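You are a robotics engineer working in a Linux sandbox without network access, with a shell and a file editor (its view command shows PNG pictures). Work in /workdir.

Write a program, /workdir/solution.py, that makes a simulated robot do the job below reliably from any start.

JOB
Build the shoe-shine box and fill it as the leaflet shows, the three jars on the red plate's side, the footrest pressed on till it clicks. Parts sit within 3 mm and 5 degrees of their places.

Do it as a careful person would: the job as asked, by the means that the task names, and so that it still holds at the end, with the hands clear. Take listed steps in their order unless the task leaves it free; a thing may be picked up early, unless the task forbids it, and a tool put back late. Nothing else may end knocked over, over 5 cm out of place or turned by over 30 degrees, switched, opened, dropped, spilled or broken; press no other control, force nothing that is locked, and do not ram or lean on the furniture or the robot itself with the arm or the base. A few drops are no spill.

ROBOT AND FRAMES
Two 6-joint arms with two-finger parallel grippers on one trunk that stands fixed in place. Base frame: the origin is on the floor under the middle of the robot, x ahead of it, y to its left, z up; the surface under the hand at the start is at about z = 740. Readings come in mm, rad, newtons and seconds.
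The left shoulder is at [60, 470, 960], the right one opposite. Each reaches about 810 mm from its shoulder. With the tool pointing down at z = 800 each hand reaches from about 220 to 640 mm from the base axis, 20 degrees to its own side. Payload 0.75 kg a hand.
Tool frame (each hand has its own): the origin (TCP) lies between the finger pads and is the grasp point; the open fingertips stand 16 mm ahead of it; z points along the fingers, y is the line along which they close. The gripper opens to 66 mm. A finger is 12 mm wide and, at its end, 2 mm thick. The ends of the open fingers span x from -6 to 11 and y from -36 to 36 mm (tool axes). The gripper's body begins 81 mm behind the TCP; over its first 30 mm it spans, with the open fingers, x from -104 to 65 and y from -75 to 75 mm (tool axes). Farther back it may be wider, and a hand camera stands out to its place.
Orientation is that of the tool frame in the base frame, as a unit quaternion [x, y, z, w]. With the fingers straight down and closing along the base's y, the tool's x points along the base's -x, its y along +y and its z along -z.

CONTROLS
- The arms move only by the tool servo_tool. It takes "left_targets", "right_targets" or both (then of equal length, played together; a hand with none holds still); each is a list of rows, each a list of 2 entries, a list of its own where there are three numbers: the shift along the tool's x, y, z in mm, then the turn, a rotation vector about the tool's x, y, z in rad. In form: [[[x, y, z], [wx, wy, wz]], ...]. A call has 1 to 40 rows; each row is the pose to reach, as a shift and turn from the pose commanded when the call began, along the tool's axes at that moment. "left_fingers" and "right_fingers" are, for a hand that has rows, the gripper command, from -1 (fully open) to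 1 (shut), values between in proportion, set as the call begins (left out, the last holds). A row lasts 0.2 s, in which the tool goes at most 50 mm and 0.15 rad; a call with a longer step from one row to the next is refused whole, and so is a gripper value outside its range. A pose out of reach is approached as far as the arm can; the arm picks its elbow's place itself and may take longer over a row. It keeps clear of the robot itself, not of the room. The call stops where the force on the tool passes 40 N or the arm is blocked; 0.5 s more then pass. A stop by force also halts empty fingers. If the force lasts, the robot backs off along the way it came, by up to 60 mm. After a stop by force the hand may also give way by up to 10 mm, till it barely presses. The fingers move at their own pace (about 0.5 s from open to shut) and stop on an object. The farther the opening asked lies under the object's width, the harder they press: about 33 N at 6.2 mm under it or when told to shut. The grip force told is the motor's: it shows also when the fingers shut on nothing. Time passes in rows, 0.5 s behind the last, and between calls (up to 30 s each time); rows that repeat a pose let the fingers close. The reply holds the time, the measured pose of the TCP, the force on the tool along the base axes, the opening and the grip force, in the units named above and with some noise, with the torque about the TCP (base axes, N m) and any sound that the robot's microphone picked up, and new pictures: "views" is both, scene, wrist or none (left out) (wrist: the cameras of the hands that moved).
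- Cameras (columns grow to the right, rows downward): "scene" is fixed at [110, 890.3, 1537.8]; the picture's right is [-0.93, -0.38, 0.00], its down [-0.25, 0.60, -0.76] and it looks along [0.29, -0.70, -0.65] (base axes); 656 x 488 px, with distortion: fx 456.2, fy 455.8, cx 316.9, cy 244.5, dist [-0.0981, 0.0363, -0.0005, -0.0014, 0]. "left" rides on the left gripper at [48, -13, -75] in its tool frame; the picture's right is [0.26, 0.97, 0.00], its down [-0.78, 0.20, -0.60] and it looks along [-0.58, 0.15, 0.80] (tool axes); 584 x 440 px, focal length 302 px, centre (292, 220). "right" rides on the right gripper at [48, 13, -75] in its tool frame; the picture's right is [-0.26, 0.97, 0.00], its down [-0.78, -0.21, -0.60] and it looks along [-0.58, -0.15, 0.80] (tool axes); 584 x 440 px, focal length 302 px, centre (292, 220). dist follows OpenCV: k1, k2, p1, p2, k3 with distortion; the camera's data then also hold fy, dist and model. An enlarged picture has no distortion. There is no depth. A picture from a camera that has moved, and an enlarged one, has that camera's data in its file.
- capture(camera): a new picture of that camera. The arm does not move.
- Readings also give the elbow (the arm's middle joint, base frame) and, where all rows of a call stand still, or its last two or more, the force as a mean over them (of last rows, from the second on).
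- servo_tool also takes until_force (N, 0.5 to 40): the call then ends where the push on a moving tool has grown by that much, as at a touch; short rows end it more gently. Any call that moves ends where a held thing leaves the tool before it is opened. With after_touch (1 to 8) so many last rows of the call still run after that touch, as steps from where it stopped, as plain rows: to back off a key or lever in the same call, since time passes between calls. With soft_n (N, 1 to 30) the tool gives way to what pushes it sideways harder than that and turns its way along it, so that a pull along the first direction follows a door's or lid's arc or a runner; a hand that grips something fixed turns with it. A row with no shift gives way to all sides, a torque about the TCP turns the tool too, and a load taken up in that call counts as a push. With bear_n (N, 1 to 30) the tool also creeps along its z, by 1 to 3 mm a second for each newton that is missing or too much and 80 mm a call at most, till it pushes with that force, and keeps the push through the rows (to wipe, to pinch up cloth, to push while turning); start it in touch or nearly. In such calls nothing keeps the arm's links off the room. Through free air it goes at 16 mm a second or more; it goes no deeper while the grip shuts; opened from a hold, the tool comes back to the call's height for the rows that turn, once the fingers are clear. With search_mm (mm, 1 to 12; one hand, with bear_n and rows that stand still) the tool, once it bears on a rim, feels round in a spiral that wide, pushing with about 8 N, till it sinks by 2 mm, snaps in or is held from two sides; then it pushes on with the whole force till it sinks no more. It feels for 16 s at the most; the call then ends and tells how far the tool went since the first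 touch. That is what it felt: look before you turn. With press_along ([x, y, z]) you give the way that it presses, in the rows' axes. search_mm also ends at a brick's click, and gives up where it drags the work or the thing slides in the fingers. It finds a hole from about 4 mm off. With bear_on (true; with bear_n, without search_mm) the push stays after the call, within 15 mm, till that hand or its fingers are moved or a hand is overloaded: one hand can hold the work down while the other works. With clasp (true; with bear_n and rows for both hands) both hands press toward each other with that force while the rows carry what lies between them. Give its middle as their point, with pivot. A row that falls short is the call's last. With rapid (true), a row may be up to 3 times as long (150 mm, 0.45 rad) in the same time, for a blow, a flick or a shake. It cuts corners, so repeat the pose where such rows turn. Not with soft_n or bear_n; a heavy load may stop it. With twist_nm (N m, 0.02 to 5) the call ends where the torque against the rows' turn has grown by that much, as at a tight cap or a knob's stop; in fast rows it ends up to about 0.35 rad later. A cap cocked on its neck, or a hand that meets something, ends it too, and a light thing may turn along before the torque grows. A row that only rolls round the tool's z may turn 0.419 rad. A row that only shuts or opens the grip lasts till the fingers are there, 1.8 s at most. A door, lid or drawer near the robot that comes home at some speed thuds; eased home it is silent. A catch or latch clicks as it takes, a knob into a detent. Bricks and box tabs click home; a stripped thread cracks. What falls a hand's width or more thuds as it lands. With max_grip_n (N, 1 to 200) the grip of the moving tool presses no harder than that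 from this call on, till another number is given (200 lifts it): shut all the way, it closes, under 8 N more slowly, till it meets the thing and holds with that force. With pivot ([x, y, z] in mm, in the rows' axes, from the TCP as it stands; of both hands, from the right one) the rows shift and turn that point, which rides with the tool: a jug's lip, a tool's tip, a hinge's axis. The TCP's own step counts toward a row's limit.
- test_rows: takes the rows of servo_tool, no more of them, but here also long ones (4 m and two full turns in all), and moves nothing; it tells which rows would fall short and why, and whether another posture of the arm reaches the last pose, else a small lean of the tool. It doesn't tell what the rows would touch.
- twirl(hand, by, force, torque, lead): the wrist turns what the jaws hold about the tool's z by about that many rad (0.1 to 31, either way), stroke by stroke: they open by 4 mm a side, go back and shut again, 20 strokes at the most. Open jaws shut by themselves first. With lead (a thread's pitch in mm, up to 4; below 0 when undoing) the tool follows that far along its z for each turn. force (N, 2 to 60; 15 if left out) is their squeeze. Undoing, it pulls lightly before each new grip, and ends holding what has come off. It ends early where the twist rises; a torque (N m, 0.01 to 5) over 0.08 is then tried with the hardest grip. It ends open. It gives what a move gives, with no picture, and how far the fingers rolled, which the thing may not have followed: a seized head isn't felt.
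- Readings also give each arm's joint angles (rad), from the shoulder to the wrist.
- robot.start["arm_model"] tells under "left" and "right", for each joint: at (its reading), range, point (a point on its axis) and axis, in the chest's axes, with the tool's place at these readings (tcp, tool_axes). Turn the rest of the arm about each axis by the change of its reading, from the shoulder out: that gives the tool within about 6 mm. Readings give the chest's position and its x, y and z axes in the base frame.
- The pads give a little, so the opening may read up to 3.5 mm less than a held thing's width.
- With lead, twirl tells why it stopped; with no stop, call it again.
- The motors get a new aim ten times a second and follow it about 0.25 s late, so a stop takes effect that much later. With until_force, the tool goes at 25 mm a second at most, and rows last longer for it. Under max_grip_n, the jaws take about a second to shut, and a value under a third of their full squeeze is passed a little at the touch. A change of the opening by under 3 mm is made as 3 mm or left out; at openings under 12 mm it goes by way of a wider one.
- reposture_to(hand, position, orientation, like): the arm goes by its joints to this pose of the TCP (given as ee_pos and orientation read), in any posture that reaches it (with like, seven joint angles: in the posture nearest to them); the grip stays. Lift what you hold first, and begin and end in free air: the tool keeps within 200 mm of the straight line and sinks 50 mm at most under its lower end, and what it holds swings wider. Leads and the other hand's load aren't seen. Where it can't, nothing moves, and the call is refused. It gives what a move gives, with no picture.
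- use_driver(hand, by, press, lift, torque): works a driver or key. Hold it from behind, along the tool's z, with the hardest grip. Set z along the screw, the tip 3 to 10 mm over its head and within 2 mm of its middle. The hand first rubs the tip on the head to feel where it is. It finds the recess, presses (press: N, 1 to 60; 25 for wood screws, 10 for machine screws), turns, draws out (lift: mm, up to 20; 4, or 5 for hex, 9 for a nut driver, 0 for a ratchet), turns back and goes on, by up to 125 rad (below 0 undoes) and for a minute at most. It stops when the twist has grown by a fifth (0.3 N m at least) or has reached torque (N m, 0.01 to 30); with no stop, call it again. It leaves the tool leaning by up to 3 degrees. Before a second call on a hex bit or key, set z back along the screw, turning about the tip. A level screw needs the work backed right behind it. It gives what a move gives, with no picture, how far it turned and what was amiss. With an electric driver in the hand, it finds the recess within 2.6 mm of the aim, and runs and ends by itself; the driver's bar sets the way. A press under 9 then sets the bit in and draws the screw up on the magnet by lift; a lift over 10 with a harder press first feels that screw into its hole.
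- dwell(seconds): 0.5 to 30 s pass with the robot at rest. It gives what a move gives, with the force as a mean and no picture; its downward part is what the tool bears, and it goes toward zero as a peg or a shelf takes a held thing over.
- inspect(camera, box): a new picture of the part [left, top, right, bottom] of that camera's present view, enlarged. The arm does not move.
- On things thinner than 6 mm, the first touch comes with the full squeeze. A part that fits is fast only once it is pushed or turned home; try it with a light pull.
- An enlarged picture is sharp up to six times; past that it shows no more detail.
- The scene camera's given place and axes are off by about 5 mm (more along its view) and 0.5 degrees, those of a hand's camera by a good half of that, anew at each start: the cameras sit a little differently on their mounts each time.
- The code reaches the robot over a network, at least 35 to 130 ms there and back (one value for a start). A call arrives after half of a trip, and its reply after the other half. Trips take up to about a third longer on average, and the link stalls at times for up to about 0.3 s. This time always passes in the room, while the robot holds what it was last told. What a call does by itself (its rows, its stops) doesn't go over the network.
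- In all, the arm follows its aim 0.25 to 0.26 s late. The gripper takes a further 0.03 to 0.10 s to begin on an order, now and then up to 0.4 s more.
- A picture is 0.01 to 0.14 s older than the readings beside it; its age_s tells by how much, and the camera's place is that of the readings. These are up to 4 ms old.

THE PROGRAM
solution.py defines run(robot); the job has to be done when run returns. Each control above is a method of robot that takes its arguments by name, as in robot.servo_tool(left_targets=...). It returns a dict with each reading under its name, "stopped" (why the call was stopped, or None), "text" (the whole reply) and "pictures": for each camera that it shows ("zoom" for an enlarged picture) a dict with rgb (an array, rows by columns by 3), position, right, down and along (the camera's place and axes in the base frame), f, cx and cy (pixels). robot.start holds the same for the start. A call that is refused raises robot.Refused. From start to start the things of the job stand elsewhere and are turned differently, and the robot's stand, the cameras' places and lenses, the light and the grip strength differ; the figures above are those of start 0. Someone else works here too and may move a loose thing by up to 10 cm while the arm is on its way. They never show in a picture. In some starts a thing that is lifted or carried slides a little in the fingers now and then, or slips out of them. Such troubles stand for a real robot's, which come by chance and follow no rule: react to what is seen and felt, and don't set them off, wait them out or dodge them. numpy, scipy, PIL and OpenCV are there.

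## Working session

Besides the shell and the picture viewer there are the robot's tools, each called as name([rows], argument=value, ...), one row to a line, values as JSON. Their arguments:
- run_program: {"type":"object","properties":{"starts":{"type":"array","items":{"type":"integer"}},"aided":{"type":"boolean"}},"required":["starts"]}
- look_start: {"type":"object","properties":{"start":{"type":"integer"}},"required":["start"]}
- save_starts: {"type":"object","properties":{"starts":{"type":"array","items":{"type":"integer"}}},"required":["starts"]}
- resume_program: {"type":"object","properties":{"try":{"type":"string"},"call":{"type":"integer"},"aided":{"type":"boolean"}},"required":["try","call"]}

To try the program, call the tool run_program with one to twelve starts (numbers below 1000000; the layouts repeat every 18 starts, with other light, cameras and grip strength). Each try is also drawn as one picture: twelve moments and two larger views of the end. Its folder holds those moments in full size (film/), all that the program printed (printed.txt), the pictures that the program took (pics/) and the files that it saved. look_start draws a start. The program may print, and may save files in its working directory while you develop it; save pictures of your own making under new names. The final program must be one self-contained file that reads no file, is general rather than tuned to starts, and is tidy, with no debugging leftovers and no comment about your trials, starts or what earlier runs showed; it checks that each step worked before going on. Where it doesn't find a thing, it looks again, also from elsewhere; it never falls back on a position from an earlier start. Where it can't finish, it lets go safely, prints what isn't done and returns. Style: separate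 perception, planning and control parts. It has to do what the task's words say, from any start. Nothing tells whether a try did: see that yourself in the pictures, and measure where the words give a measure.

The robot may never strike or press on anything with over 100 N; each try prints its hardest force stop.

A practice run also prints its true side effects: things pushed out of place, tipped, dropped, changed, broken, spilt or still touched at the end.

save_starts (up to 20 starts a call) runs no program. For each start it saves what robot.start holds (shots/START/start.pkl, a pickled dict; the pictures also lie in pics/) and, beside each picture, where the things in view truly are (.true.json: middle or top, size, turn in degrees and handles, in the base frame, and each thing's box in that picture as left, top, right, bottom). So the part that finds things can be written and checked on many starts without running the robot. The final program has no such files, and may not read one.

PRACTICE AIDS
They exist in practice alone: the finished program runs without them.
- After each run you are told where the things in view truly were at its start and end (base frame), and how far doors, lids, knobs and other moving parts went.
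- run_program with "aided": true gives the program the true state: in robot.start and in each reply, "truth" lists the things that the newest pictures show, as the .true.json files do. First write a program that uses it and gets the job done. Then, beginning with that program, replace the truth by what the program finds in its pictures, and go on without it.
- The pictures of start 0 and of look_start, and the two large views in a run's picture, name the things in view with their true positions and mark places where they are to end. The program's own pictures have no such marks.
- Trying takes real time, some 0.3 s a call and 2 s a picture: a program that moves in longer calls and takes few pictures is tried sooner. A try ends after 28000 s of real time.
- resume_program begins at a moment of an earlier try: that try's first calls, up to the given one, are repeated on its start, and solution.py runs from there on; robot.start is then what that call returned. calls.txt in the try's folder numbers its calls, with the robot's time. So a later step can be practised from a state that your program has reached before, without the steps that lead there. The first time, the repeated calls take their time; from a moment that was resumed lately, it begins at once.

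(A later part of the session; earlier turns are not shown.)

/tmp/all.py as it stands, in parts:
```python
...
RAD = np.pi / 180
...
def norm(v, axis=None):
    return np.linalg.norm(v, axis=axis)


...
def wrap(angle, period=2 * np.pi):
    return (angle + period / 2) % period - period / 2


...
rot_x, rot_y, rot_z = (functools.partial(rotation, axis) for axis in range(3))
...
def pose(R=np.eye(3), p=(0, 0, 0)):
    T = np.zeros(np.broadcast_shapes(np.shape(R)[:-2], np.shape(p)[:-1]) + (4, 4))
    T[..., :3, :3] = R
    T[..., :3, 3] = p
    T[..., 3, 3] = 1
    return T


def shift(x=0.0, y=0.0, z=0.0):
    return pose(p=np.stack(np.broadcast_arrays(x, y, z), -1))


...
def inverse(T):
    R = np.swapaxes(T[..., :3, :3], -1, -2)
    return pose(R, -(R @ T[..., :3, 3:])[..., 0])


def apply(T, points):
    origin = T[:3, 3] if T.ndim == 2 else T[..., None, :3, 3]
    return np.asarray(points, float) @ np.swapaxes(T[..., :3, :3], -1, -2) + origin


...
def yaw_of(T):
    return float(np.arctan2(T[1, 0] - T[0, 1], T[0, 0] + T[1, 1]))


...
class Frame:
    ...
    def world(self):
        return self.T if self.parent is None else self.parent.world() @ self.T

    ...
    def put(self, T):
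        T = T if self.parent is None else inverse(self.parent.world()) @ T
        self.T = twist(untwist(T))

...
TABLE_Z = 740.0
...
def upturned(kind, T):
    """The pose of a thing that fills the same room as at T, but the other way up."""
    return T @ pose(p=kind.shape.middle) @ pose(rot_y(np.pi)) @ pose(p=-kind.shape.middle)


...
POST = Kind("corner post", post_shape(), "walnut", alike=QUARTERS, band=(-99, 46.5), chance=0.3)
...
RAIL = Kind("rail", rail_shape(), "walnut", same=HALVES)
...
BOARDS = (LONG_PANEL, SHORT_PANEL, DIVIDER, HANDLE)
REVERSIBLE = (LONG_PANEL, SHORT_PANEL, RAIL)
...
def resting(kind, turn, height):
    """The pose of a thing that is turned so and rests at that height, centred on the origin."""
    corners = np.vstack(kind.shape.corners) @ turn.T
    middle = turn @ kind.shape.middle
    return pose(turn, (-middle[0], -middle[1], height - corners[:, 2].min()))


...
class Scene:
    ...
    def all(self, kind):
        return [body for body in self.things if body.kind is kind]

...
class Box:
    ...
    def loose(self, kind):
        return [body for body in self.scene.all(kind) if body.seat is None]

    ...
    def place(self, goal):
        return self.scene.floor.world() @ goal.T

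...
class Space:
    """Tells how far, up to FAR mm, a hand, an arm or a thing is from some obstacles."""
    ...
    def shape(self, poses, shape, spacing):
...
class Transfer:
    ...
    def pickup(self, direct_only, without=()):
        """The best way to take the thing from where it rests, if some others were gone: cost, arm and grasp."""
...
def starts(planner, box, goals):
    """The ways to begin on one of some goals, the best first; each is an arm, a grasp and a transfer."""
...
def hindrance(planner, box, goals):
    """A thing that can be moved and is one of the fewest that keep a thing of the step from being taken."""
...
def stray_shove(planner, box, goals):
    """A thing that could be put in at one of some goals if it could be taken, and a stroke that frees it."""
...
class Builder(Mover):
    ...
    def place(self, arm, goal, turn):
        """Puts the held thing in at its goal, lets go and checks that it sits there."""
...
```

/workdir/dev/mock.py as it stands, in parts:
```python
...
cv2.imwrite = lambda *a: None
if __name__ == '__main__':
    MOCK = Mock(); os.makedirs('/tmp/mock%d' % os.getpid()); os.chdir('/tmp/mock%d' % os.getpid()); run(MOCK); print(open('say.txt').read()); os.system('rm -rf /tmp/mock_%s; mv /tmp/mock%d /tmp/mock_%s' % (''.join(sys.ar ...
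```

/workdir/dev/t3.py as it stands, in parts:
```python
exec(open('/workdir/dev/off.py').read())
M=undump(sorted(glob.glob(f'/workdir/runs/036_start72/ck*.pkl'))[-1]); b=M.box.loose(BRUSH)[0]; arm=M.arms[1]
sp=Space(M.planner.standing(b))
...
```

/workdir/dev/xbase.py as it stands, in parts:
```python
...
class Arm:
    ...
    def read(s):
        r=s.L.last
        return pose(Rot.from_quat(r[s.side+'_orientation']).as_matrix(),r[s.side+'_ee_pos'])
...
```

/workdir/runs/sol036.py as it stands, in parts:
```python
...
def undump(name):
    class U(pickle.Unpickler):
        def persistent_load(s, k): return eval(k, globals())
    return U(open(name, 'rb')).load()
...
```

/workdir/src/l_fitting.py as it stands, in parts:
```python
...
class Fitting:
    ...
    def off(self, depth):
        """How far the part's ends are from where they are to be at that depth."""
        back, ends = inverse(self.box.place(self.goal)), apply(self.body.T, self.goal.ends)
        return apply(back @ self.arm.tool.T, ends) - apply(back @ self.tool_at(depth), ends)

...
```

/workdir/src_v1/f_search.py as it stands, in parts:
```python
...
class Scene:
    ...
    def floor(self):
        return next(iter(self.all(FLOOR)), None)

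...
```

```bash
cd /workdir; cat > dev/drops.py <<'E'
# planner-only test of made-up landings: drops.py SEED SECONDS [kinds]
exec(open('/workdir/dev/off.py').read())
def make(seed):
    rng=np.random.default_rng(seed)
    runs=sorted(glob.glob('/workdir/runs/03[456]_start*'))
    while 1:
        run=runs[rng.integers(len(runs))]; cks=sorted(glob.glob(run+'/ck*.pkl')); k=rng.integers(len(cks)-1)
        M,N=undump(cks[k]),undump(cks[k+1])
        new=[i for i,(a,b) in enumerate(zip(M.box.goals,N.box.goals)) if b.body and not a.body]
        if len(new)!=1 or any(a.held for a in M.arms) or np.abs(M.scene.floor.T-N.scene.floor.T).max()>8: continue
        g=M.box.goals[new[0]]; kind=g.kind
        if len(sys.argv)>3 and not any(w in kind.name for w in sys.argv[3:]): continue
        rest=[b.world()[:3,3] for b in N.box.loose(kind)]
        c=[b for b in M.box.loose(kind) if all(norm(b.world()[:3,3]-p)>10 for p in rest)]
        if len(c)!=1: continue
        body=c[0]; o=body.world()[:2,3]; sp=Space([b for b in M.scene.things if b is not body]+M.scene.rack)
        for _ in range(30):
            p=o+rng.uniform(0,.9)*(M.box.place(g)[:2,3]-o)+rng.normal(size=2)*25
            roll=rng.choice([0,*kind.falls,kind.falls[0],kind.falls[0]]) if kind is not RAIL else rng.choice([0,0,0,90])
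            if kind in BOARDS: roll=rng.choice([90,-90])
            yaw=rng.uniform(0,7) if kind.round or kind is POST else yaw_of(body.world())+rng.uniform(0,1)*wrap(yaw_of(M.box.place(g))-yaw_of(body.world()),np.pi)+rng.normal()*.3
            T=shift(*p)@resting(kind,rot_z(yaw)@rot_x(roll*RAD),TABLE_Z); zs=np.arange(160,-1,-1.)
            room=sp.shape(shift(z=zs)@T,kind.shape,5); ok=np.logical_and.accumulate(room>-.6); z=zs[ok][-1]
            inbox=(np.abs(apply(inverse(M.scene.floor.world()),np.r_[p,0])[:2])<(135,88)).all()
            if z<2 or (abs(z-20)<2 and inbox) or (abs(z-66)<2 and inbox and not kind.round and kind is not POST):
                body.put(shift(z=z)@T)
                if body.kind in REVERSIBLE and body.T[2,2]<-1e-3: body.T=upturned(kind,body.T)
                M.box.steps=[[x for x in s if x.kind is kind or x.body] for s in M.box.steps]
                others=[b for b in M.box.loose(kind) if b is not body]; loose=M.box.loose; M.box.loose=lambda kd:[b for b in loose(kd) if b not in others]
                return M,body,[g],'%s %s roll %d at %s z+%d'%(run[-9:],kind.name,roll,p.round(),z)
def outcome(M,goals):
    M.planner.whim=M.planner.daring=0
    s=next(starts(M.planner,M.box,goals),None)
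    if s: return 'ok %.0f'%s[2].pickup(False)[0]
    h=hindrance(M.planner,M.box,goals)
    if h: return 'aside '+h.kind.name
    M.planner.daring=.7
    b,st=stray_shove(M.planner,M.box,goals)
    if b is None:
        M.planner.daring=2.5; return 'daring' if next(starts(M.planner,M.box,goals),None) else 'DEAD'
    b.put(pose(p=(st[2]-st[1])[:3,3])@b.world())
    return 'shove '+('ok' if next(starts(M.planner,M.box,goals),None) else 'THEN-NONE')
if __name__=='__main__':
    t0=time.time(); seed=int(sys.argv[1])
    while time.time()-t0<float(sys.argv[2]):
        M,body,goals,text=make(seed); t=time.time(); print(seed,text,'=>',outcome(M,goals),'%.0fs'%(time.time()-t),flush=True); seed+=1
E
export OPENBLAS_NUM_THREADS=1 OMP_NUM_THREADS=1; (python3 dev/drops.py 0 1500 > /tmp/d0 2>&1 & python3 dev/drops.py 1000 1500 > /tmp/d1 2>&1; wait) > /dev/null 2>&1 &
sleep 120; cat /tmp/d0 /tmp/d1; cat src/l_fitting.py
```

```text
0 6_start83 rail roll 90 at [455.  35.] z+66 => ok 18 2s
1 _start120 handle board roll -90 at [469. 255.] z+66 => ok 22 5s
2 6_start83 long panel roll 90 at [512. 211.] z+65 => ok 26 5s
3 6_start82 corner post roll 0 at [ 528. -207.] z+0 => ok 1 4s
4 6_start77 can roll 90 at [624.  36.] z+0 => shove ok 65s
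5 6_start76 brush roll 85 at [ 581. -202.] z+0 => ok 11 9s
6 5_start84 handle board roll -90 at [419. 198.] z+66 => ok 20 4s
7 6_start86 rail roll 0 at [409. 158.] z+66 => ok 1 1s
8 _start120 corner post roll 0 at [647. 247.] z+0 => ok 6 5s
9 5_start84 bottle roll 90 at [ 639. -100.] z+0 => ok 3 10s
1000 5_start62 handle board roll 90 at [425. -21.] z+67 => ok 21 5s
1001 6_start85 short panel roll -90 at [477.  88.] z+65 => ok 17 4s
1002 6_start75 short panel roll 90 at [445.   4.] z+65 => ok 18 5s
1003 5_start64 corner post roll 90 at [352. -89.] z+0 => ok 9 8s
1004 6_start77 corner post roll 90 at [ 456. -142.] z+0 => ok 11 9s
1005 5_start84 corner post roll 90 at [409. 234.] z+20 => ok 7 12s
1006 6_start72 short panel roll 90 at [447. 260.] z+0 => DEAD 21s
1007 4_start59 corner post roll 90 at [410. 193.] z+20 => ok 4 9s
1008 5_start69 corner post roll 90 at [500.  94.] z+20 => ok 8 9s
1009 6_start81 corner post roll 90 at [ 581. -246.] z+0 => ok 11 10s
1010 6_start77 corner post roll 90 at [417.  64.] z+20 => ok 6 10s
1011 5_start64 corner post roll 0 at [ 667. -204.] z+0 => ok 5 3s
1012 6_start86 short panel roll -90 at [533. 121.] z+66 => ok 17 4s


# ======================================================================================
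# Control: fitting a part
# ======================================================================================

class Fitting:
    """Lowers a held part into its mates by light pecks, each from a hover that is well aimed.

    A board goes in one end ahead, and is kept away from the back of the groove that it is to enter.
    """

    HOVER = 2.5

    def __init__(self, mover, box, arm, goal):
        self.mover, self.box, self.arm, self.goal, self.body = mover, box, arm, goal, arm.held
        self.board, self.mates = goal.kind in BOARDS, [mate.body for mate in box.mates(goal)]
        self.dip, self.inside = (4.2, 2.2) if self.board else (0.0, 4.5)
        self.spare = self.board * (2.0 if goal.mate is POST else 1.3)
        self.seated = self.inside if goal.kind is FOOTREST else goal.rise - 1.6
        self.lead = int(inverse(self.body.T)[0, 3] < 0)
        self.lean, self.aside, self.watch, self.entered = np.zeros((2, 3)), np.zeros((2, 3)), None, None

    def depths(self):
        """How far each end of the part is down in its mate."""
        return self.goal.rise - self.box.misfit(self.goal, self.body)[:, 2]

    def hold(self):
        """How the part sits in the hand. Once a board is in its grooves, only moves along them count."""
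        if self.entered is None:
            return self.body.T
        return self.entered @ twist(untwist(inverse(self.entered) @ self.body.T) * (1, 0, 1, 0, 1, 0))

    def tool_at(self, depth):
        """The tool's pose that holds the part's middle so far down in its mates."""
        ends = self.lean * ramp(depth, 30, 10) + self.aside
        part = upright(*ends.mean(0)[:2], self.goal.rise - depth, (ends[1, 1] - ends[0, 1]) / (2 * self.goal.span))
        dip = (2 * self.lead - 1) * self.dip * ramp(depth, 20, 9)
        return self.box.place(self.goal) @ part @ pose(rot_y(dip / self.goal.span)) @ inverse(self.hold())

    def off(self, depth):
        """How far the part's ends are from where they are to be at that depth."""
        back, ends = inverse(self.box.place(self.goal)), apply(self.body.T, self.goal.ends)
        return apply(back @ self.arm.tool.T, ends) - apply(back @ self.tool_at(depth), ends)

    def doubt_mates(self, kept):
        for mate in self.mates:
            self.box.scene.settle(mate, kept)

    def approach(self):
        """Brings the part just over its place, and measures how it and its mates stand."""
        goal, scene = self.goal, self.box.scene
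        self.doubt_mates(0.9)
        self.watch = self.mover.bring(self.arm, goal.T, goal.rise, goal.rise + 24, self.mates or [scene.floor] * 2,
                                      apply(goal.T, goal.mouths))
        for height in (11, 6):
            self.arm.glide(self.tool_at(-self.dip - height), step=3)
        if not (self.watch.look() and self.watch.look_anew()):
            raise Setback(f"the {self.body.kind.name} cannot be made out in the hand")

    def hover(self, depth, ends, free):
        """Holds the part at a depth, with some of its ends well aimed."""
        for k in range(7 if free else 4):
            unhindered = self.arm.glide(self.tool_at(depth), step=3, free=free)
            x, y, z = np.abs(self.off(depth)[ends]).max(0)
            miss = max(x - self.spare / 3, y, z / 4) / (2.5 if self.goal.kind is RAIL else 1)
            if miss < 0.35 + (0.05 if free else 0.1) * k or not unhindered:
                break
        say('   hover', k, self.off(depth).ravel().round(1), 'aside', self.aside[:, :2].ravel().round(1), 'lean', self.lean[:, :2].ravel().round(1))
        if miss > 5:
            raise Setback(f"the {self.body.kind.name} cannot be brought over its place")

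    def press(self, depth):
        """Lowers the part to a depth, or pushes lightly if it doesn't get there."""
        for beyond in (0.0, 1.5, 3.0):
            self.arm.glide(self.tool_at(depth + beyond), step=3, free=False)
            if self.off(depth)[:, 2].mean() < 1.0:
                break

    def peck(self, caught, stuck):
        """One try to get further down; the more often the part has caught, the more it dodges."""
        depths = self.depths()
        out = depths < self.inside
        dodge = np.clip(0.3 * (caught - 1), 0, 1.5) * vec(np.cos(2.4 * caught) * (not self.board), np.sin(2.4 * caught), 0)
        self.aside = np.outer(out if out.any() else (stuck, stuck), dodge)
        if out.all():
            self.lean = self.box.lean(self.goal)
            self.aside[:, 0] -= (2 * self.lead - 1) * self.spare
            self.hover(-self.HOVER - self.dip, [self.lead] if self.board else [0, 1], True)
            self.press(self.inside + 2 - self.dip)
        elif out.any():
            self.lead = int(out[0])
            self.aside[:, 0] += (2 * self.lead - 1) * self.spare * 0.7
            self.hover(self.dip - self.HOVER, out, False)
            self.press(self.inside + 2 + self.dip)
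        else:
            if stuck:
                self.hover(depths.mean() - self.HOVER, [0, 1], False)
            self.press(min(depths.mean() + (4 if stuck else 12), self.goal.rise + 1.5))

    def lower(self):
        """Works the part down to its seat, or a board that sticks so far that it will drop there."""
        caught = 0
        for _ in range(24):
            before, hold = self.depths(), self.hold()
            self.peck(caught, caught > 0)
            say('   at', self.box.misfit(self.goal, self.body).ravel().round(1))
            seen = self.watch.look()
            depths, astray = self.depths(), np.abs((self.box.misfit(self.goal, self.body) - self.lean)[:, 1]).max()
            say(self.goal.kind.name, self.box.misfit(self.goal, self.body).ravel().round(1), self.arm.force, 'hand', (untwist(self.body.T)/spread(1,1,1,1,1,1)).round(1))
            entered = (depths >= self.inside).sum() > (before >= self.inside).sum()
            deeper = before.min() >= self.inside and depths.min() > before.min() + 2
            caught = 0 if entered or deeper else caught + 1
            if not seen or caught > 6 or astray > 6:
                break
            if depths.min() > self.seated - 7 * (self.board and caught > 0):
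                return
            self.entered = hold if self.board and depths.min() > 6 else None
            if caught % 3 == 2:
                self.mover.require_room(self.arm, self.goal.T, 0)
                self.doubt_mates(0.7)
                self.watch.look_anew()
        self.doubt_mates(0.0)
        raise Setback(f"the {self.body.kind.name} does not go in")
```

```bash
cd /workdir && ls && ps aux | grep -E "drops|python" | head; echo; grep -v "=> ok" /tmp/d0 | tail -40; echo ----; grep -v "=> ok" /tmp/d1 | tail -40; wc -l /tmp/d0 /tmp/d1
```

```text
__pycache__
dev
pics
runs
shots
solution.py
src
src_v1
start0
agent    15681  0.0  0.0   4320  2620 ?        S    10:24   0:00 grep -E drops|python

4 6_start77 can roll 90 at [624.  36.] z+0 => shove ok 65s
----
1006 6_start72 short panel roll 90 at [447. 260.] z+0 => DEAD 21s
  13 /tmp/d0
  18 /tmp/d1
  31 total
```

```bash
cd /workdir && wc -l src/*.py && cat dev/drops.py && cat dev/build.sh && cat dev/strip.py
```

```text
   346 src/a_geometry.py
   151 src/b_robot.py
   186 src/c_parts.py
    92 src/d_belief.py
   347 src/e_vision.py
   352 src/f_search.py
   225 src/g_grasps.py
   227 src/h_planning.py
   373 src/i_transfer.py
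   215 src/j_control.py
   474 src/k_moves.py
   124 src/l_fitting.py
   180 src/m_job.py
  3292 total
# planner-only test of made-up landings: drops.py SEED SECONDS [kinds]
exec(open('/workdir/dev/off.py').read())
def make(seed):
    rng=np.random.default_rng(seed)
    runs=sorted(glob.glob('/workdir/runs/03[456]_start*'))
    while 1:
        run=runs[rng.integers(len(runs))]; cks=sorted(glob.glob(run+'/ck*.pkl')); k=rng.integers(len(cks)-1)
        M,N=undump(cks[k]),undump(cks[k+1])
        new=[i for i,(a,b) in enumerate(zip(M.box.goals,N.box.goals)) if b.body and not a.body]
        if len(new)!=1 or any(a.held for a in M.arms) or np.abs(M.scene.floor.T-N.scene.floor.T).max()>8: continue
        g=M.box.goals[new[0]]; kind=g.kind
        if len(sys.argv)>3 and not any(w in kind.name for w in sys.argv[3:]): continue
        rest=[b.world()[:3,3] for b in N.box.loose(kind)]
        c=[b for b in M.box.loose(kind) if all(norm(b.world()[:3,3]-p)>10 for p in rest)]
        if len(c)!=1: continue
        body=c[0]; o=body.world()[:2,3]; sp=Space([b for b in M.scene.things if b is not body]+M.scene.rack)
        for _ in range(30):
            p=o+rng.uniform(0,.9)*(M.box.place(g)[:2,3]-o)+rng.normal(size=2)*25
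            roll=rng.choice([0,*kind.falls,kind.falls[0],kind.falls[0]]) if kind is not RAIL else rng.choice([0,0,0,90])
            if kind in BOARDS: roll=rng.choice([90,-90])
            yaw=rng.uniform(0,7) if kind.round or kind is POST else yaw_of(body.world())+rng.uniform(0,1)*wrap(yaw_of(M.box.place(g))-yaw_of(body.world()),np.pi)+rng.normal()*.3
            T=shift(*p)@resting(kind,rot_z(yaw)@rot_x(roll*RAD),TABLE_Z); zs=np.arange(160,-1,-1.)
            room=sp.shape(shift(z=zs)@T,kind.shape,5); ok=np.logical_and.accumulate(room>-.6); z=zs[ok][-1]
            inbox=(np.abs(apply(inverse(M.scene.floor.world()),np.r_[p,0])[:2])<(135,88)).all()
            if z<2 or (abs(z-20)<2 and inbox) or (abs(z-66)<2 and inbox and not kind.round and kind is not POST):
                body.put(shift(z=z)@T)
                if body.kind in REVERSIBLE and body.T[2,2]<-1e-3: body.T=upturned(kind,body.T)
                M.box.steps=[[x for x in s if x.kind is kind or x.body] for s in M.box.steps]
                others=[b for b in M.box.loose(kind) if b is not body]; loose=M.box.loose; M.box.loose=lambda kd:[b for b in loose(kd) if b not in others]
                return M,body,[g],'%s %s roll %d at %s z+%d'%(run[-9:],kind.name,roll,p.round(),z)
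def outcome(M,goals):
    M.planner.whim=M.planner.daring=0
    s=next(starts(M.planner,M.box,goals),None)
    if s: return 'ok %.0f'%s[2].pickup(False)[0]
    h=hindrance(M.planner,M.box,goals)
    if h: return 'aside '+h.kind.name
    M.planner.daring=.7
    b,st=stray_shove(M.planner,M.box,goals)
    if b is None:
        M.planner.daring=2.5; return 'daring' if next(starts(M.planner,M.box,goals),None) else 'DEAD'
    b.put(pose(p=(st[2]-st[1])[:3,3])@b.world())
    return 'shove '+('ok' if next(starts(M.planner,M.box,goals),None) else 'THEN-NONE')
if __name__=='__main__':
    t0=time.time(); seed=int(sys.argv[1])
    while time.time()-t0<float(sys.argv[2]):
        M,body,goals,text=make(seed); t=time.time(); print(seed,text,'=>',outcome(M,goals),'%.0fs'%(time.time()-t),flush=True); seed+=1
#!/bin/bash
# build.sh [dev files...]: solution.py = src/*.py + the dev files
cd /workdir; cat src/*.py "$@" > solution.py; python3 -m py_compile solution.py
# solution.py = src without the debug lines
import glob,re
text=''.join(open(f).read() for f in sorted(glob.glob('/workdir/src/*.py')))
text=''.join(l for l in text.splitlines(True) if not re.match(r'\s*(say|dump|checkpoint|progress)\(',l))
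open('/workdir/dev/clean.py','w').write(text)
print(len(text.splitlines()),'lines;',sum(len(l)>120 for l in text.splitlines()),'long;',re.findall(r'\b(?:say|REC|dump|checkpoint|progress)\b',text))
```

```bash
cd /workdir && cat src/a_*.py src/b_*.py
```

```text
import contextlib
import functools
import itertools

import cv2
import numpy as np
from scipy.sparse.csgraph import dijkstra
from scipy.spatial import ConvexHull, KDTree
from scipy.spatial.transform import Rotation

# ======================================================================================
# Geometry
# ======================================================================================

RAD = np.pi / 180
UP = np.array([0.0, 0.0, 1.0])


def vec(*values):
    return np.array(values, float)


def norm(v, axis=None):
    return np.linalg.norm(v, axis=axis)


def unit(v):
    v = np.asarray(v, float)
    return v / (np.linalg.norm(v, axis=-1, keepdims=True) + 1e-12)


def wrap(angle, period=2 * np.pi):
    return (angle + period / 2) % period - period / 2


def rotation(axis, angle):
    """Rotation matrices about the axis 0, 1 or 2, for one angle or an array of them."""
    i, j = (axis + 1) % 3, (axis + 2) % 3
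    R = np.zeros(np.shape(angle) + (3, 3))
    R[..., axis, axis] = 1
    R[..., i, i] = R[..., j, j] = np.cos(angle)
    R[..., j, i] = np.sin(angle)
    R[..., i, j] = -R[..., j, i]
    return R


rot_x, rot_y, rot_z = (functools.partial(rotation, axis) for axis in range(3))


def rot_exp(w):
    return cv2.Rodrigues(np.array(w, float))[0]


def rot_log(R):
    return Rotation.from_matrix(R).as_rotvec()


def pose(R=np.eye(3), p=(0, 0, 0)):
    T = np.zeros(np.broadcast_shapes(np.shape(R)[:-2], np.shape(p)[:-1]) + (4, 4))
    T[..., :3, :3] = R
    T[..., :3, 3] = p
    T[..., 3, 3] = 1
    return T


def shift(x=0.0, y=0.0, z=0.0):
    return pose(p=np.stack(np.broadcast_arrays(x, y, z), -1))


def upright(x, y, z, yaw=0.0):
    return shift(x, y, z) @ pose(rot_z(yaw))


def inverse(T):
    R = np.swapaxes(T[..., :3, :3], -1, -2)
    return pose(R, -(R @ T[..., :3, 3:])[..., 0])


def apply(T, points):
    origin = T[:3, 3] if T.ndim == 2 else T[..., None, :3, 3]
    return np.asarray(points, float) @ np.swapaxes(T[..., :3, :3], -1, -2) + origin


def adjoint(T):
    """Turns a small motion (shift, turn) in the axes of T into the same motion in its parent's."""
    A = np.zeros((6, 6))
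    A[:3, :3] = A[3:, 3:] = T[:3, :3]
    A[:3, 3:] = np.cross(T[:3, 3], T[:3, :3].T).T
    return A


def twist(d):
    """The pose that a shift d[:3] and a rotation vector d[3:] describe."""
    return pose(rot_exp(d[3:]), d[:3])


def untwist(T):
    return np.r_[T[:3, 3], rot_log(T[:3, :3])]


def yaw_of(T):
    return float(np.arctan2(T[1, 0] - T[0, 1], T[0, 0] + T[1, 1]))


def tilt_of(T):
    return float(np.arccos(np.clip(T[2, 2], -1, 1)))


def spread(x, y, z, rx, ry, rz):
    """Standard deviations of a pose, given in mm and degrees."""
    return vec(x, y, z, rx * RAD, ry * RAD, rz * RAD)


def leeway(*deviations, at=np.eye(4)):
    """The covariance of a pose that may be off by so many mm and degrees at the pose `at` in it."""
    root = adjoint(at) * spread(*deviations)
    return root @ root.T


def level_doubt(T, across, up, tilt, yaw):
    """The covariance, in its own axes, of a thing that may be off so much in the room's axes."""
    root = np.kron(np.eye(2), T[:3, :3].T) * spread(across, across, up, tilt, tilt, yaw)
    return root @ root.T


class Frame:
    """A pose that rides on a parent frame, or stands in the base frame."""

    def __init__(self, T=None, parent=None):
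        self.T = np.eye(4) if T is None else T.copy()
        self.parent = parent

    def world(self):
        return self.T if self.parent is None else self.parent.world() @ self.T

    def chain(self):
        return [self] + ([] if self.parent is None else self.parent.chain())

    def put(self, T):
        T = T if self.parent is None else inverse(self.parent.world()) @ T
        self.T = twist(untwist(T))

    def attach(self, parent):
        T = self.world()
        self.parent = parent
        self.put(T)

    def motions(self):
        """How the frame moves in the base frame with each of its unknown errors."""
        return adjoint(self.world())

    def correct(self, errors):
        self.T = self.T @ twist(errors)


class Shape:
    """The edges of a thing, as points with tangents, and its volume, as convex solids."""

    def __init__(self):
        self.points = np.zeros((0, 3))
        self.tangents = np.zeros((0, 3))
        self.outward = np.zeros((0, 3))
        self.edge = np.zeros(0, int)
        self.rounded = np.zeros(0, bool)
        self.profile = None
        self.solids = []
        self.corners = []

    def _add_edge(self, points, tangents, outward):
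        number = self.edge[-1] + 1 if len(self.edge) else 0
        self.points = np.vstack([self.points, points])
        self.tangents = np.vstack([self.tangents, np.broadcast_to(tangents, points.shape)])
        self.outward = np.vstack([self.outward, np.broadcast_to(outward, points.shape)])
        self.edge = np.r_[self.edge, np.full(len(points), number)]
        self.rounded = np.r_[self.rounded, np.zeros(len(points), bool)]

    def round_off(self):
        """Marks the edges so far as rounded: they show only where they form the silhouette."""
        self.rounded[:] = True
        return self

    def line(self, a, b, outward=(0, 0, 1)):
        a, b = vec(*a), vec(*b)
        length = norm(b - a)
        margin = min(1.0, 0.3 * length)
        along = np.linspace(margin, length - margin, max(2, int(length)))
        self._add_edge(a + along[:, None] * unit(b - a), unit(b - a), unit(outward))
        return self

    def ring(self, z, radius, x=0.0, y=0.0, facing=1.0):
        """A level circle; a radius below zero makes it the rim of a hole."""
        a = np.linspace(0, 2 * np.pi, max(24, int(6 * abs(radius))), endpoint=False)
        radial = np.c_[np.cos(a), np.sin(a), 0 * a]
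        self._add_edge(vec(x, y, z) + radius * radial, np.cross(UP, radial), unit(radial + facing * UP))
        return self

    def outline(self, corners, z, facing=1.0):
        """Edges along a level polygon, whose corners run anticlockwise round the material."""
        for a, b in zip(corners, np.roll(corners, -1, axis=0)):
            self.line((*a, z), (*b, z), unit((b[1] - a[1], a[0] - b[0], 0)) + facing * UP)
        return self

    def solid(self, corners):
        corners = np.array(corners, float)
        planes = ConvexHull(corners).equations
        _, first = np.unique(planes.round(5), axis=0, return_index=True)
        self.solids.append(planes[first])
        self.corners.append(corners)
        return self

    def block(self, box):
        return self.solid(list(itertools.product(box[0:2], box[2:4], box[4:6])))

    def lathe(self, profile):
        """A body that is round about z, from (z, radius) pairs that run from its foot to its top."""
        a = np.linspace(0, 2 * np.pi, 16, endpoint=False)
        for (z0, r0), (z1, r1) in zip(profile[:-1], profile[1:]):
            if z1 > z0:
                self.solid([(r * np.cos(t), r * np.sin(t), z) for z, r in ((z0, r0), (z1, r1)) for t in a])
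        self.profile = np.array([(profile[0][0], 0), *profile, (profile[-1][0], 0)], float)
        return self

    def carved(self, add, cut=()):
        """A body of the boxes `add` less the boxes `cut`, each (x0, x1, y0, y1, z0, z1)."""
        boxes = np.array(list(add) + list(cut), float)
        grid = [np.unique(boxes[:, 2 * k:2 * k + 2]) for k in range(3)]
        full = np.zeros([len(g) - 1 for g in grid], bool)
        for n, box in enumerate(boxes):
            full[tuple(slice(*np.searchsorted(grid[k], box[2 * k:2 * k + 2])) for k in range(3))] = n < len(add)
        self._carved_edges(grid, np.pad(full, 1))
        self._carved_solids(grid, full)
        return self

    def _carved_edges(self, grid, full):
        signs = np.array([[-1, -1], [-1, 1], [1, -1], [1, 1]])
        for k in range(3):
            u, v = [axis for axis in range(3) if axis != k]
            cells = full.transpose(u, v, k)
            for i, j in itertools.product(range(len(grid[u])), range(len(grid[v]))):
                around = [tuple(c) for c in cells[i:i + 2, j:j + 2, 1:-1].reshape(4, -1).T]
                start = 0
                for filled, run in itertools.groupby(around):
                    end = start + len(list(run))
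                    if sum(filled) == 1:
                        a, b, outward = np.zeros((3, 3))
                        a[[u, v, k]] = grid[u][i], grid[v][j], grid[k][start]
                        b[[u, v, k]] = grid[u][i], grid[v][j], grid[k][end]
                        outward[[u, v]] = -signs[filled.index(True)]
                        self.line(a, b, outward)
                    start = end

    def _carved_solids(self, grid, full):
        todo = full.copy()
        while todo.any():
            low = np.argwhere(todo)[0]
            span = np.array([low, low + 1])
            for k, (end, step) in itertools.product(range(3), ((1, 1), (0, -1))):
                while 0 <= span[end, k] + step <= full.shape[k]:
                    span[end, k] += step
                    if not full[tuple(map(slice, *span))].all():
                        span[end, k] -= step
                        break
            todo[tuple(map(slice, *span))] = False
            self.block([grid[k][span[end, k]] for k in range(3) for end in (0, 1)])

    def done(self):
        corners = np.vstack(self.corners)
        self.low, self.high = corners.min(0), corners.max(0)
        self.middle = (self.low + self.high) / 2
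        self.radius = norm(self.high - self.low) / 2
        self.planes = np.vstack(self.solids)
        self.first_plane = np.cumsum([0] + [len(s) for s in self.solids[:-1]])
        return self

    def skin(self, spacing):
        """Points all over the surface, about `spacing` apart."""
        points = [np.vstack(self.corners)]
        for corners in self.corners:
            for a, b, c in corners[ConvexHull(corners).simplices]:
                n = int(2 * max(norm(a - b), norm(b - c), norm(a - c)) / spacing) + 1
                i, j = np.triu_indices(n + 1)
                points.append(a + np.outer(i / n, b - a) + np.outer(1 - j / n, c - a))
        points = np.vstack(points)
        points = points[self.distance(points) > -0.01]
        return points[np.unique((points / spacing).round(), axis=0, return_index=True)[1]]

    def spots(self):
        """Some points spread evenly through the volume."""
        points = np.random.default_rng(0).uniform(self.low, self.high, (3000, 3))
        return points[self.distance(points) < 0][:120]

    def contour(self, eye):
        """Edge points, tangents, outward directions, edge numbers and which are rounded, as seen from `eye`."""
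        parts = [(self.points, self.tangents, self.outward, self.edge, self.rounded)]
        if self.profile is not None:
            for n, (z, r, a, along, outward) in enumerate(self._silhouette(eye)):
                radial = np.c_[np.cos(a), np.sin(a), 0 * a]
                axes = np.stack([np.broadcast_to(UP, radial.shape), radial, np.cross(UP, radial)], 2)
                points = np.outer(z, UP) + r[:, None] * radial
                parts.append((points, axes @ along, axes @ outward, np.full(len(z), 1000 + n), np.ones(len(z), bool)))
        return [np.concatenate(column) for column in zip(*parts)]

    def _silhouette(self, eye):
        """Runs of the round body's outline: heights, radii and angles, then the tangent and the
        outward direction, each as (up, out, round)."""
        away, bearing = np.hypot(eye[0], eye[1]) + 1e-6, np.arctan2(eye[1], eye[0])
        steps = np.diff(self.profile, axis=0)
        normals = unit(steps[:, ::-1] * (-1, 1))
        level = (normals * self.profile[:-1]).sum(1) - normals[:, 0] * eye[2]
        limits = np.arccos(np.clip(level / (normals[:, 1] * away + 1e-9), -1, 1))
        for k, side in itertools.product(range(len(steps)), (-1, 1)):
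            if 0 < limits[k] < np.pi and norm(steps[k]) > 3:
                along = unit(steps[k])
                z, r = (self.profile[k] + np.outer(np.arange(0.7, norm(steps[k]) - 0.5), along)).T
                yield z, r, np.full(len(z), bearing + side * limits[k]), np.r_[along, 0], np.r_[normals[k], 0]
            if k and steps[k - 1] @ normals[k] > 0:
                z, r = self.profile[k]
                low, high = sorted(limits[k - 1:k + 1])
                a = bearing + side * np.arange(low + 0.5 / r, high, 1 / r)
                yield np.full(len(a), z), np.full(len(a), r), a, UP, np.r_[unit(normals[k - 1] + normals[k]), 0]

    def _spans(self, points, eye):
        """Where, as shares of the way from each point to `eye`, that way enters and leaves each solid."""
        a = points @ self.planes[:, :3].T + self.planes[:, 3]
        b = eye @ self.planes[:, :3].T + self.planes[:, 3]
        slope = np.where(np.abs(a - b) < 1e-9, 1e-9, a - b)
        t = a / slope
        enter = np.maximum.reduceat(np.where(slope > 0, t, 0), self.first_plane, axis=1).clip(0, None)
        leave = np.minimum.reduceat(np.where(slope < 0, t, 1), self.first_plane, axis=1).clip(None, 1)
        return enter, leave

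    def crossing(self, points, eye):
        """How many mm of the way from each point to `eye` (one, or one for each) lie inside the shape."""
        enter, leave = self._spans(points, eye)
        return (leave - enter).clip(0, None).max(1) * norm(points - eye, 1)

    def free_share(self, points, eye):
        """What share of the way from `eye` to each point lies before the shape."""
        enter, leave = self._spans(points, eye)
        return 1 - np.where(leave > enter, leave, 0).max(1)

    def distance(self, points):
        """A lower bound of each point's distance from the shape, below zero inside it."""
        a = points @ self.planes[:, :3].T + self.planes[:, 3]
        return np.maximum.reduceat(a, self.first_plane, axis=1).min(1)


# ======================================================================================
# The robot's build
# ======================================================================================

SIDES = ("left", "right")
SHOULDER = {"left": vec(60, 470, 960), "right": vec(60, -470, 960)}
HANDED = {"left": -1.0, "right": 1.0}
ELBOW_OFFSET, FOREARM, HAND_LENGTH = vec(60, 0, 300), 300.0, 199.8
JOINT_AXES = (2, 1, 1, 0, 1, 0)
JOINT_LOW = vec(-0.9, -1.7, 0.26, -2.9, 0.2, -2.95)
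JOINT_HIGH = vec(2.2, 1.208, 2.7, 2.9, 2.1, 2.95)
FLANGE = pose(rot_y(np.pi / 2), (HAND_LENGTH, 0, 0))
FINGERS_DOWN = np.diag([-1.0, 1.0, -1.0])
FINGER_TIP = vec(3.3, 0, 16)
FULL_GAP = 66.0
CAMERA_MOUNT = {"left": pose(rot_exp(vec(-31.2, -24.0, 72.42) * RAD), (48.3, -13, -74.8)),
                "right": pose(rot_exp(vec(-25.7, -33.42, 100.8) * RAD), (48.3, 13, -74.8))}
FOCAL, PICTURE_SIZE = 302.1, vec(584, 440)


def joint_frames(side, q):
    """The frames behind the six joints and, last, the tool's; q may hold many postures."""
    q = np.asarray(q, float)
    places = (SHOULDER[side], (0, 0, 0), ELBOW_OFFSET, (FOREARM, 0, 0), (0, 0, 0), (0, 0, 0))
    frames = [np.eye(4)]
    for k, (axis, place) in enumerate(zip(JOINT_AXES, places)):
        angle = q[..., k] * (1 if axis == 1 else HANDED[side]) - (k == 2) * np.pi / 2
        frames.append(frames[-1] @ pose(rotation(axis, angle), place))
    return frames[1:] + [frames[-1] @ FLANGE]


def tool_pose(side, q):
    return joint_frames(side, q)[-1]


def joint_motions(side, q):
    """The tool's motion (shift at the base's origin, turn) for each joint, as columns."""
    return np.array([adjoint(T)[:, 3 + axis] * (1 if axis == 1 else HANDED[side])
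                     for T, axis in zip(joint_frames(side, q), JOINT_AXES)]).T


def joints_for(side, T):
    """The elbow-up postures for the tool poses T; out of reach, the elbow is straight."""
    upper = norm(ELBOW_OFFSET)
    bend = np.arctan2(ELBOW_OFFSET[0], ELBOW_OFFSET[2])
    wrist = T[..., :3, 3] - HAND_LENGTH * T[..., :3, 2] - SHOULDER[side]
    d = norm(wrist, -1)
    waist = np.arctan2(wrist[..., 1], wrist[..., 0])
    shoulder = (np.arccos(wrist[..., 2] / d) - bend
                - np.arccos(np.clip((upper ** 2 + d ** 2 - FOREARM ** 2) / (2 * upper * d), -1, 1)))
    elbow = np.pi + bend - np.arccos(np.clip((upper ** 2 + FOREARM ** 2 - d ** 2) / (2 * upper * FOREARM), -1, 1))
    M = rot_y(np.pi / 2 - shoulder - elbow) @ rot_z(-waist) @ T[..., :3, :3] @ FLANGE[:3, :3].T
    g = HANDED[side]
    return np.stack([g * waist, shoulder, elbow, g * np.arctan2(M[..., 1, 0], -M[..., 2, 0]),
                     np.arccos(np.clip(M[..., 0, 0], -1, 1)), g * np.arctan2(M[..., 0, 1], M[..., 0, 2])], -1)


def joint_room(q):
    """About how far, in rad, a posture is from the ends of the joints' useful ranges."""
    return np.minimum((q - JOINT_LOW) / (1, 1, 1.8, 1, 1, 1), (JOINT_HIGH - q) / (1, 1.27, 1, 1, 1, 1)).min(-1)


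def weight_torques(q):
    """What the arm's own weight puts on each joint, in N m."""
    _, shoulder, elbow, roll, pitch, _ = np.moveaxis(q, -1, 0)
    sin, cos = np.sin(shoulder + elbow), np.cos(shoulder + elbow)
    hand = 90 * (sin * np.cos(pitch) + cos * np.cos(roll) * np.sin(pitch))
    forearm = hand + 1.5 * FOREARM * sin
    upper = forearm + 2.5 * (ELBOW_OFFSET[0] * np.cos(shoulder) + ELBOW_OFFSET[2] * np.sin(shoulder))
    wrist = 90 * (sin * np.cos(roll) * np.cos(pitch) + cos * np.sin(pitch))
    return 0.008 * np.stack([0 * hand, upper, forearm, -90 * sin * np.sin(roll) * np.sin(pitch), wrist, 0 * hand], -1)


def tool_turn(heading, lean):
    """The tool's axes with the fingers down and leaning forward, toward the compass `heading`."""
    return rot_z(heading) @ rot_y(-np.asarray(lean)) @ FINGERS_DOWN


def finger_shape(sign):
    """One finger, with the inner face of its tip at y = 0."""
    def section(z, x0, x1, y0, y1):
        return np.array([(x0, y0, z), (x1, y0, z), (x1, y1, z), (x0, y1, z)]) * (1, sign, 1)

    tip, middle = section(16, -1.54, 8.25, 0, 2.16), section(-25, -15.57, 16.89, 3.72, 18.86)
    root = section(-60, -28, 28, 6.9, 30)
    shape = Shape().line(tip[0], tip[1])
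    for k in (0, 2):
        shape.line(tip[k], middle[k] + 0.3 * (middle[k] - tip[k]), middle[k] - middle.mean(0))
    shape.solid(np.r_[tip, middle]).solid(np.r_[middle, root])
    return shape.solid(np.r_[root, section(-80, -18, 23, 6.9, 30)]).done()


FINGER_SHAPES = {sign: finger_shape(sign) for sign in (-1, 1)}
PALM_SHAPE = (Shape().block((-16, 28, -77, 77, -105, -76)).block((28, 66, -36, 36, -108, -74))
              .block((-112, -38, -28, 28, -145, -101)).block((-38, 38, -36, 36, -235, -100)).done())
FOREARM_SHAPE = Shape().block((-35, FOREARM, -36, 36, -28, 28)).done()
UPPER_ARM_SHAPE = Shape().block((-30, 30, -45, 45, 0, 330)).block((-30, 90, -45, 45, 270, 330)).done()


class Linkage(Frame):
    """Where a tool truly is: its reading, corrected for the errors of the arm's build.

    The errors are the joints' offsets, their sag under the arm's weight, a rest that changes
    as the arm moves, and the shoulder's own place.
    """

    OFFSET, SAG, REST, BASE = slice(0, 6), slice(6, 12), slice(12, 18), slice(18, 24)
    REST_SPREAD = vec(0.04, 0.04, 0.05, 0.07, 0.07, 0.07) * RAD
    SPREAD = np.r_[np.full(6, 1.5 * RAD), vec(0, 0.001, 0.002, 0.004, 0.004, 0), REST_SPREAD,
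                   spread(3, 3, 3, 0.2, 0.2, 0.01)]

    def __init__(self, side):
        super().__init__()
        self.side = side
        self.errors = np.zeros(len(self.SPREAD))
        self.q = np.zeros(6)

    def offsets(self, q):
        e = self.errors
        return e[self.OFFSET] + e[self.SAG] * weight_torques(q) + e[self.REST]

    def base(self):
        return pose(p=SHOULDER[self.side]) @ twist(self.errors[self.BASE]) @ pose(p=-SHOULDER[self.side])

    def true_pose(self, q):
        return self.base() @ tool_pose(self.side, q + self.offsets(q))

    def readings_for(self, T):
        """The joint readings at which the tool truly has the pose T."""
        q = joints_for(self.side, inverse(self.base()) @ T)
        return q - self.offsets(q - self.errors[self.OFFSET])

    def note(self, q, belief):
        """Takes new joint readings; the rest of the error fades with the way gone."""
        kept, fresh = np.ones(len(self.errors)), np.zeros(len(self.errors))
        kept[self.REST] = np.exp(-norm(q - self.q))
        fresh[self.REST] = self.REST_SPREAD * np.sqrt(1 - kept[self.REST] ** 2)
        belief.fade(self, kept, fresh)
        self.q = q
        self.correct(self.errors * (kept - 1))

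    def motions(self):
        joints = adjoint(self.base()) @ joint_motions(self.side, self.q + self.offsets(self.q))
        return np.c_[joints, joints * weight_torques(self.q), joints,
                     adjoint(pose(p=SHOULDER[self.side]))]

    def correct(self, errors):
        self.errors = self.errors + errors
        self.T = self.true_pose(self.q)
```

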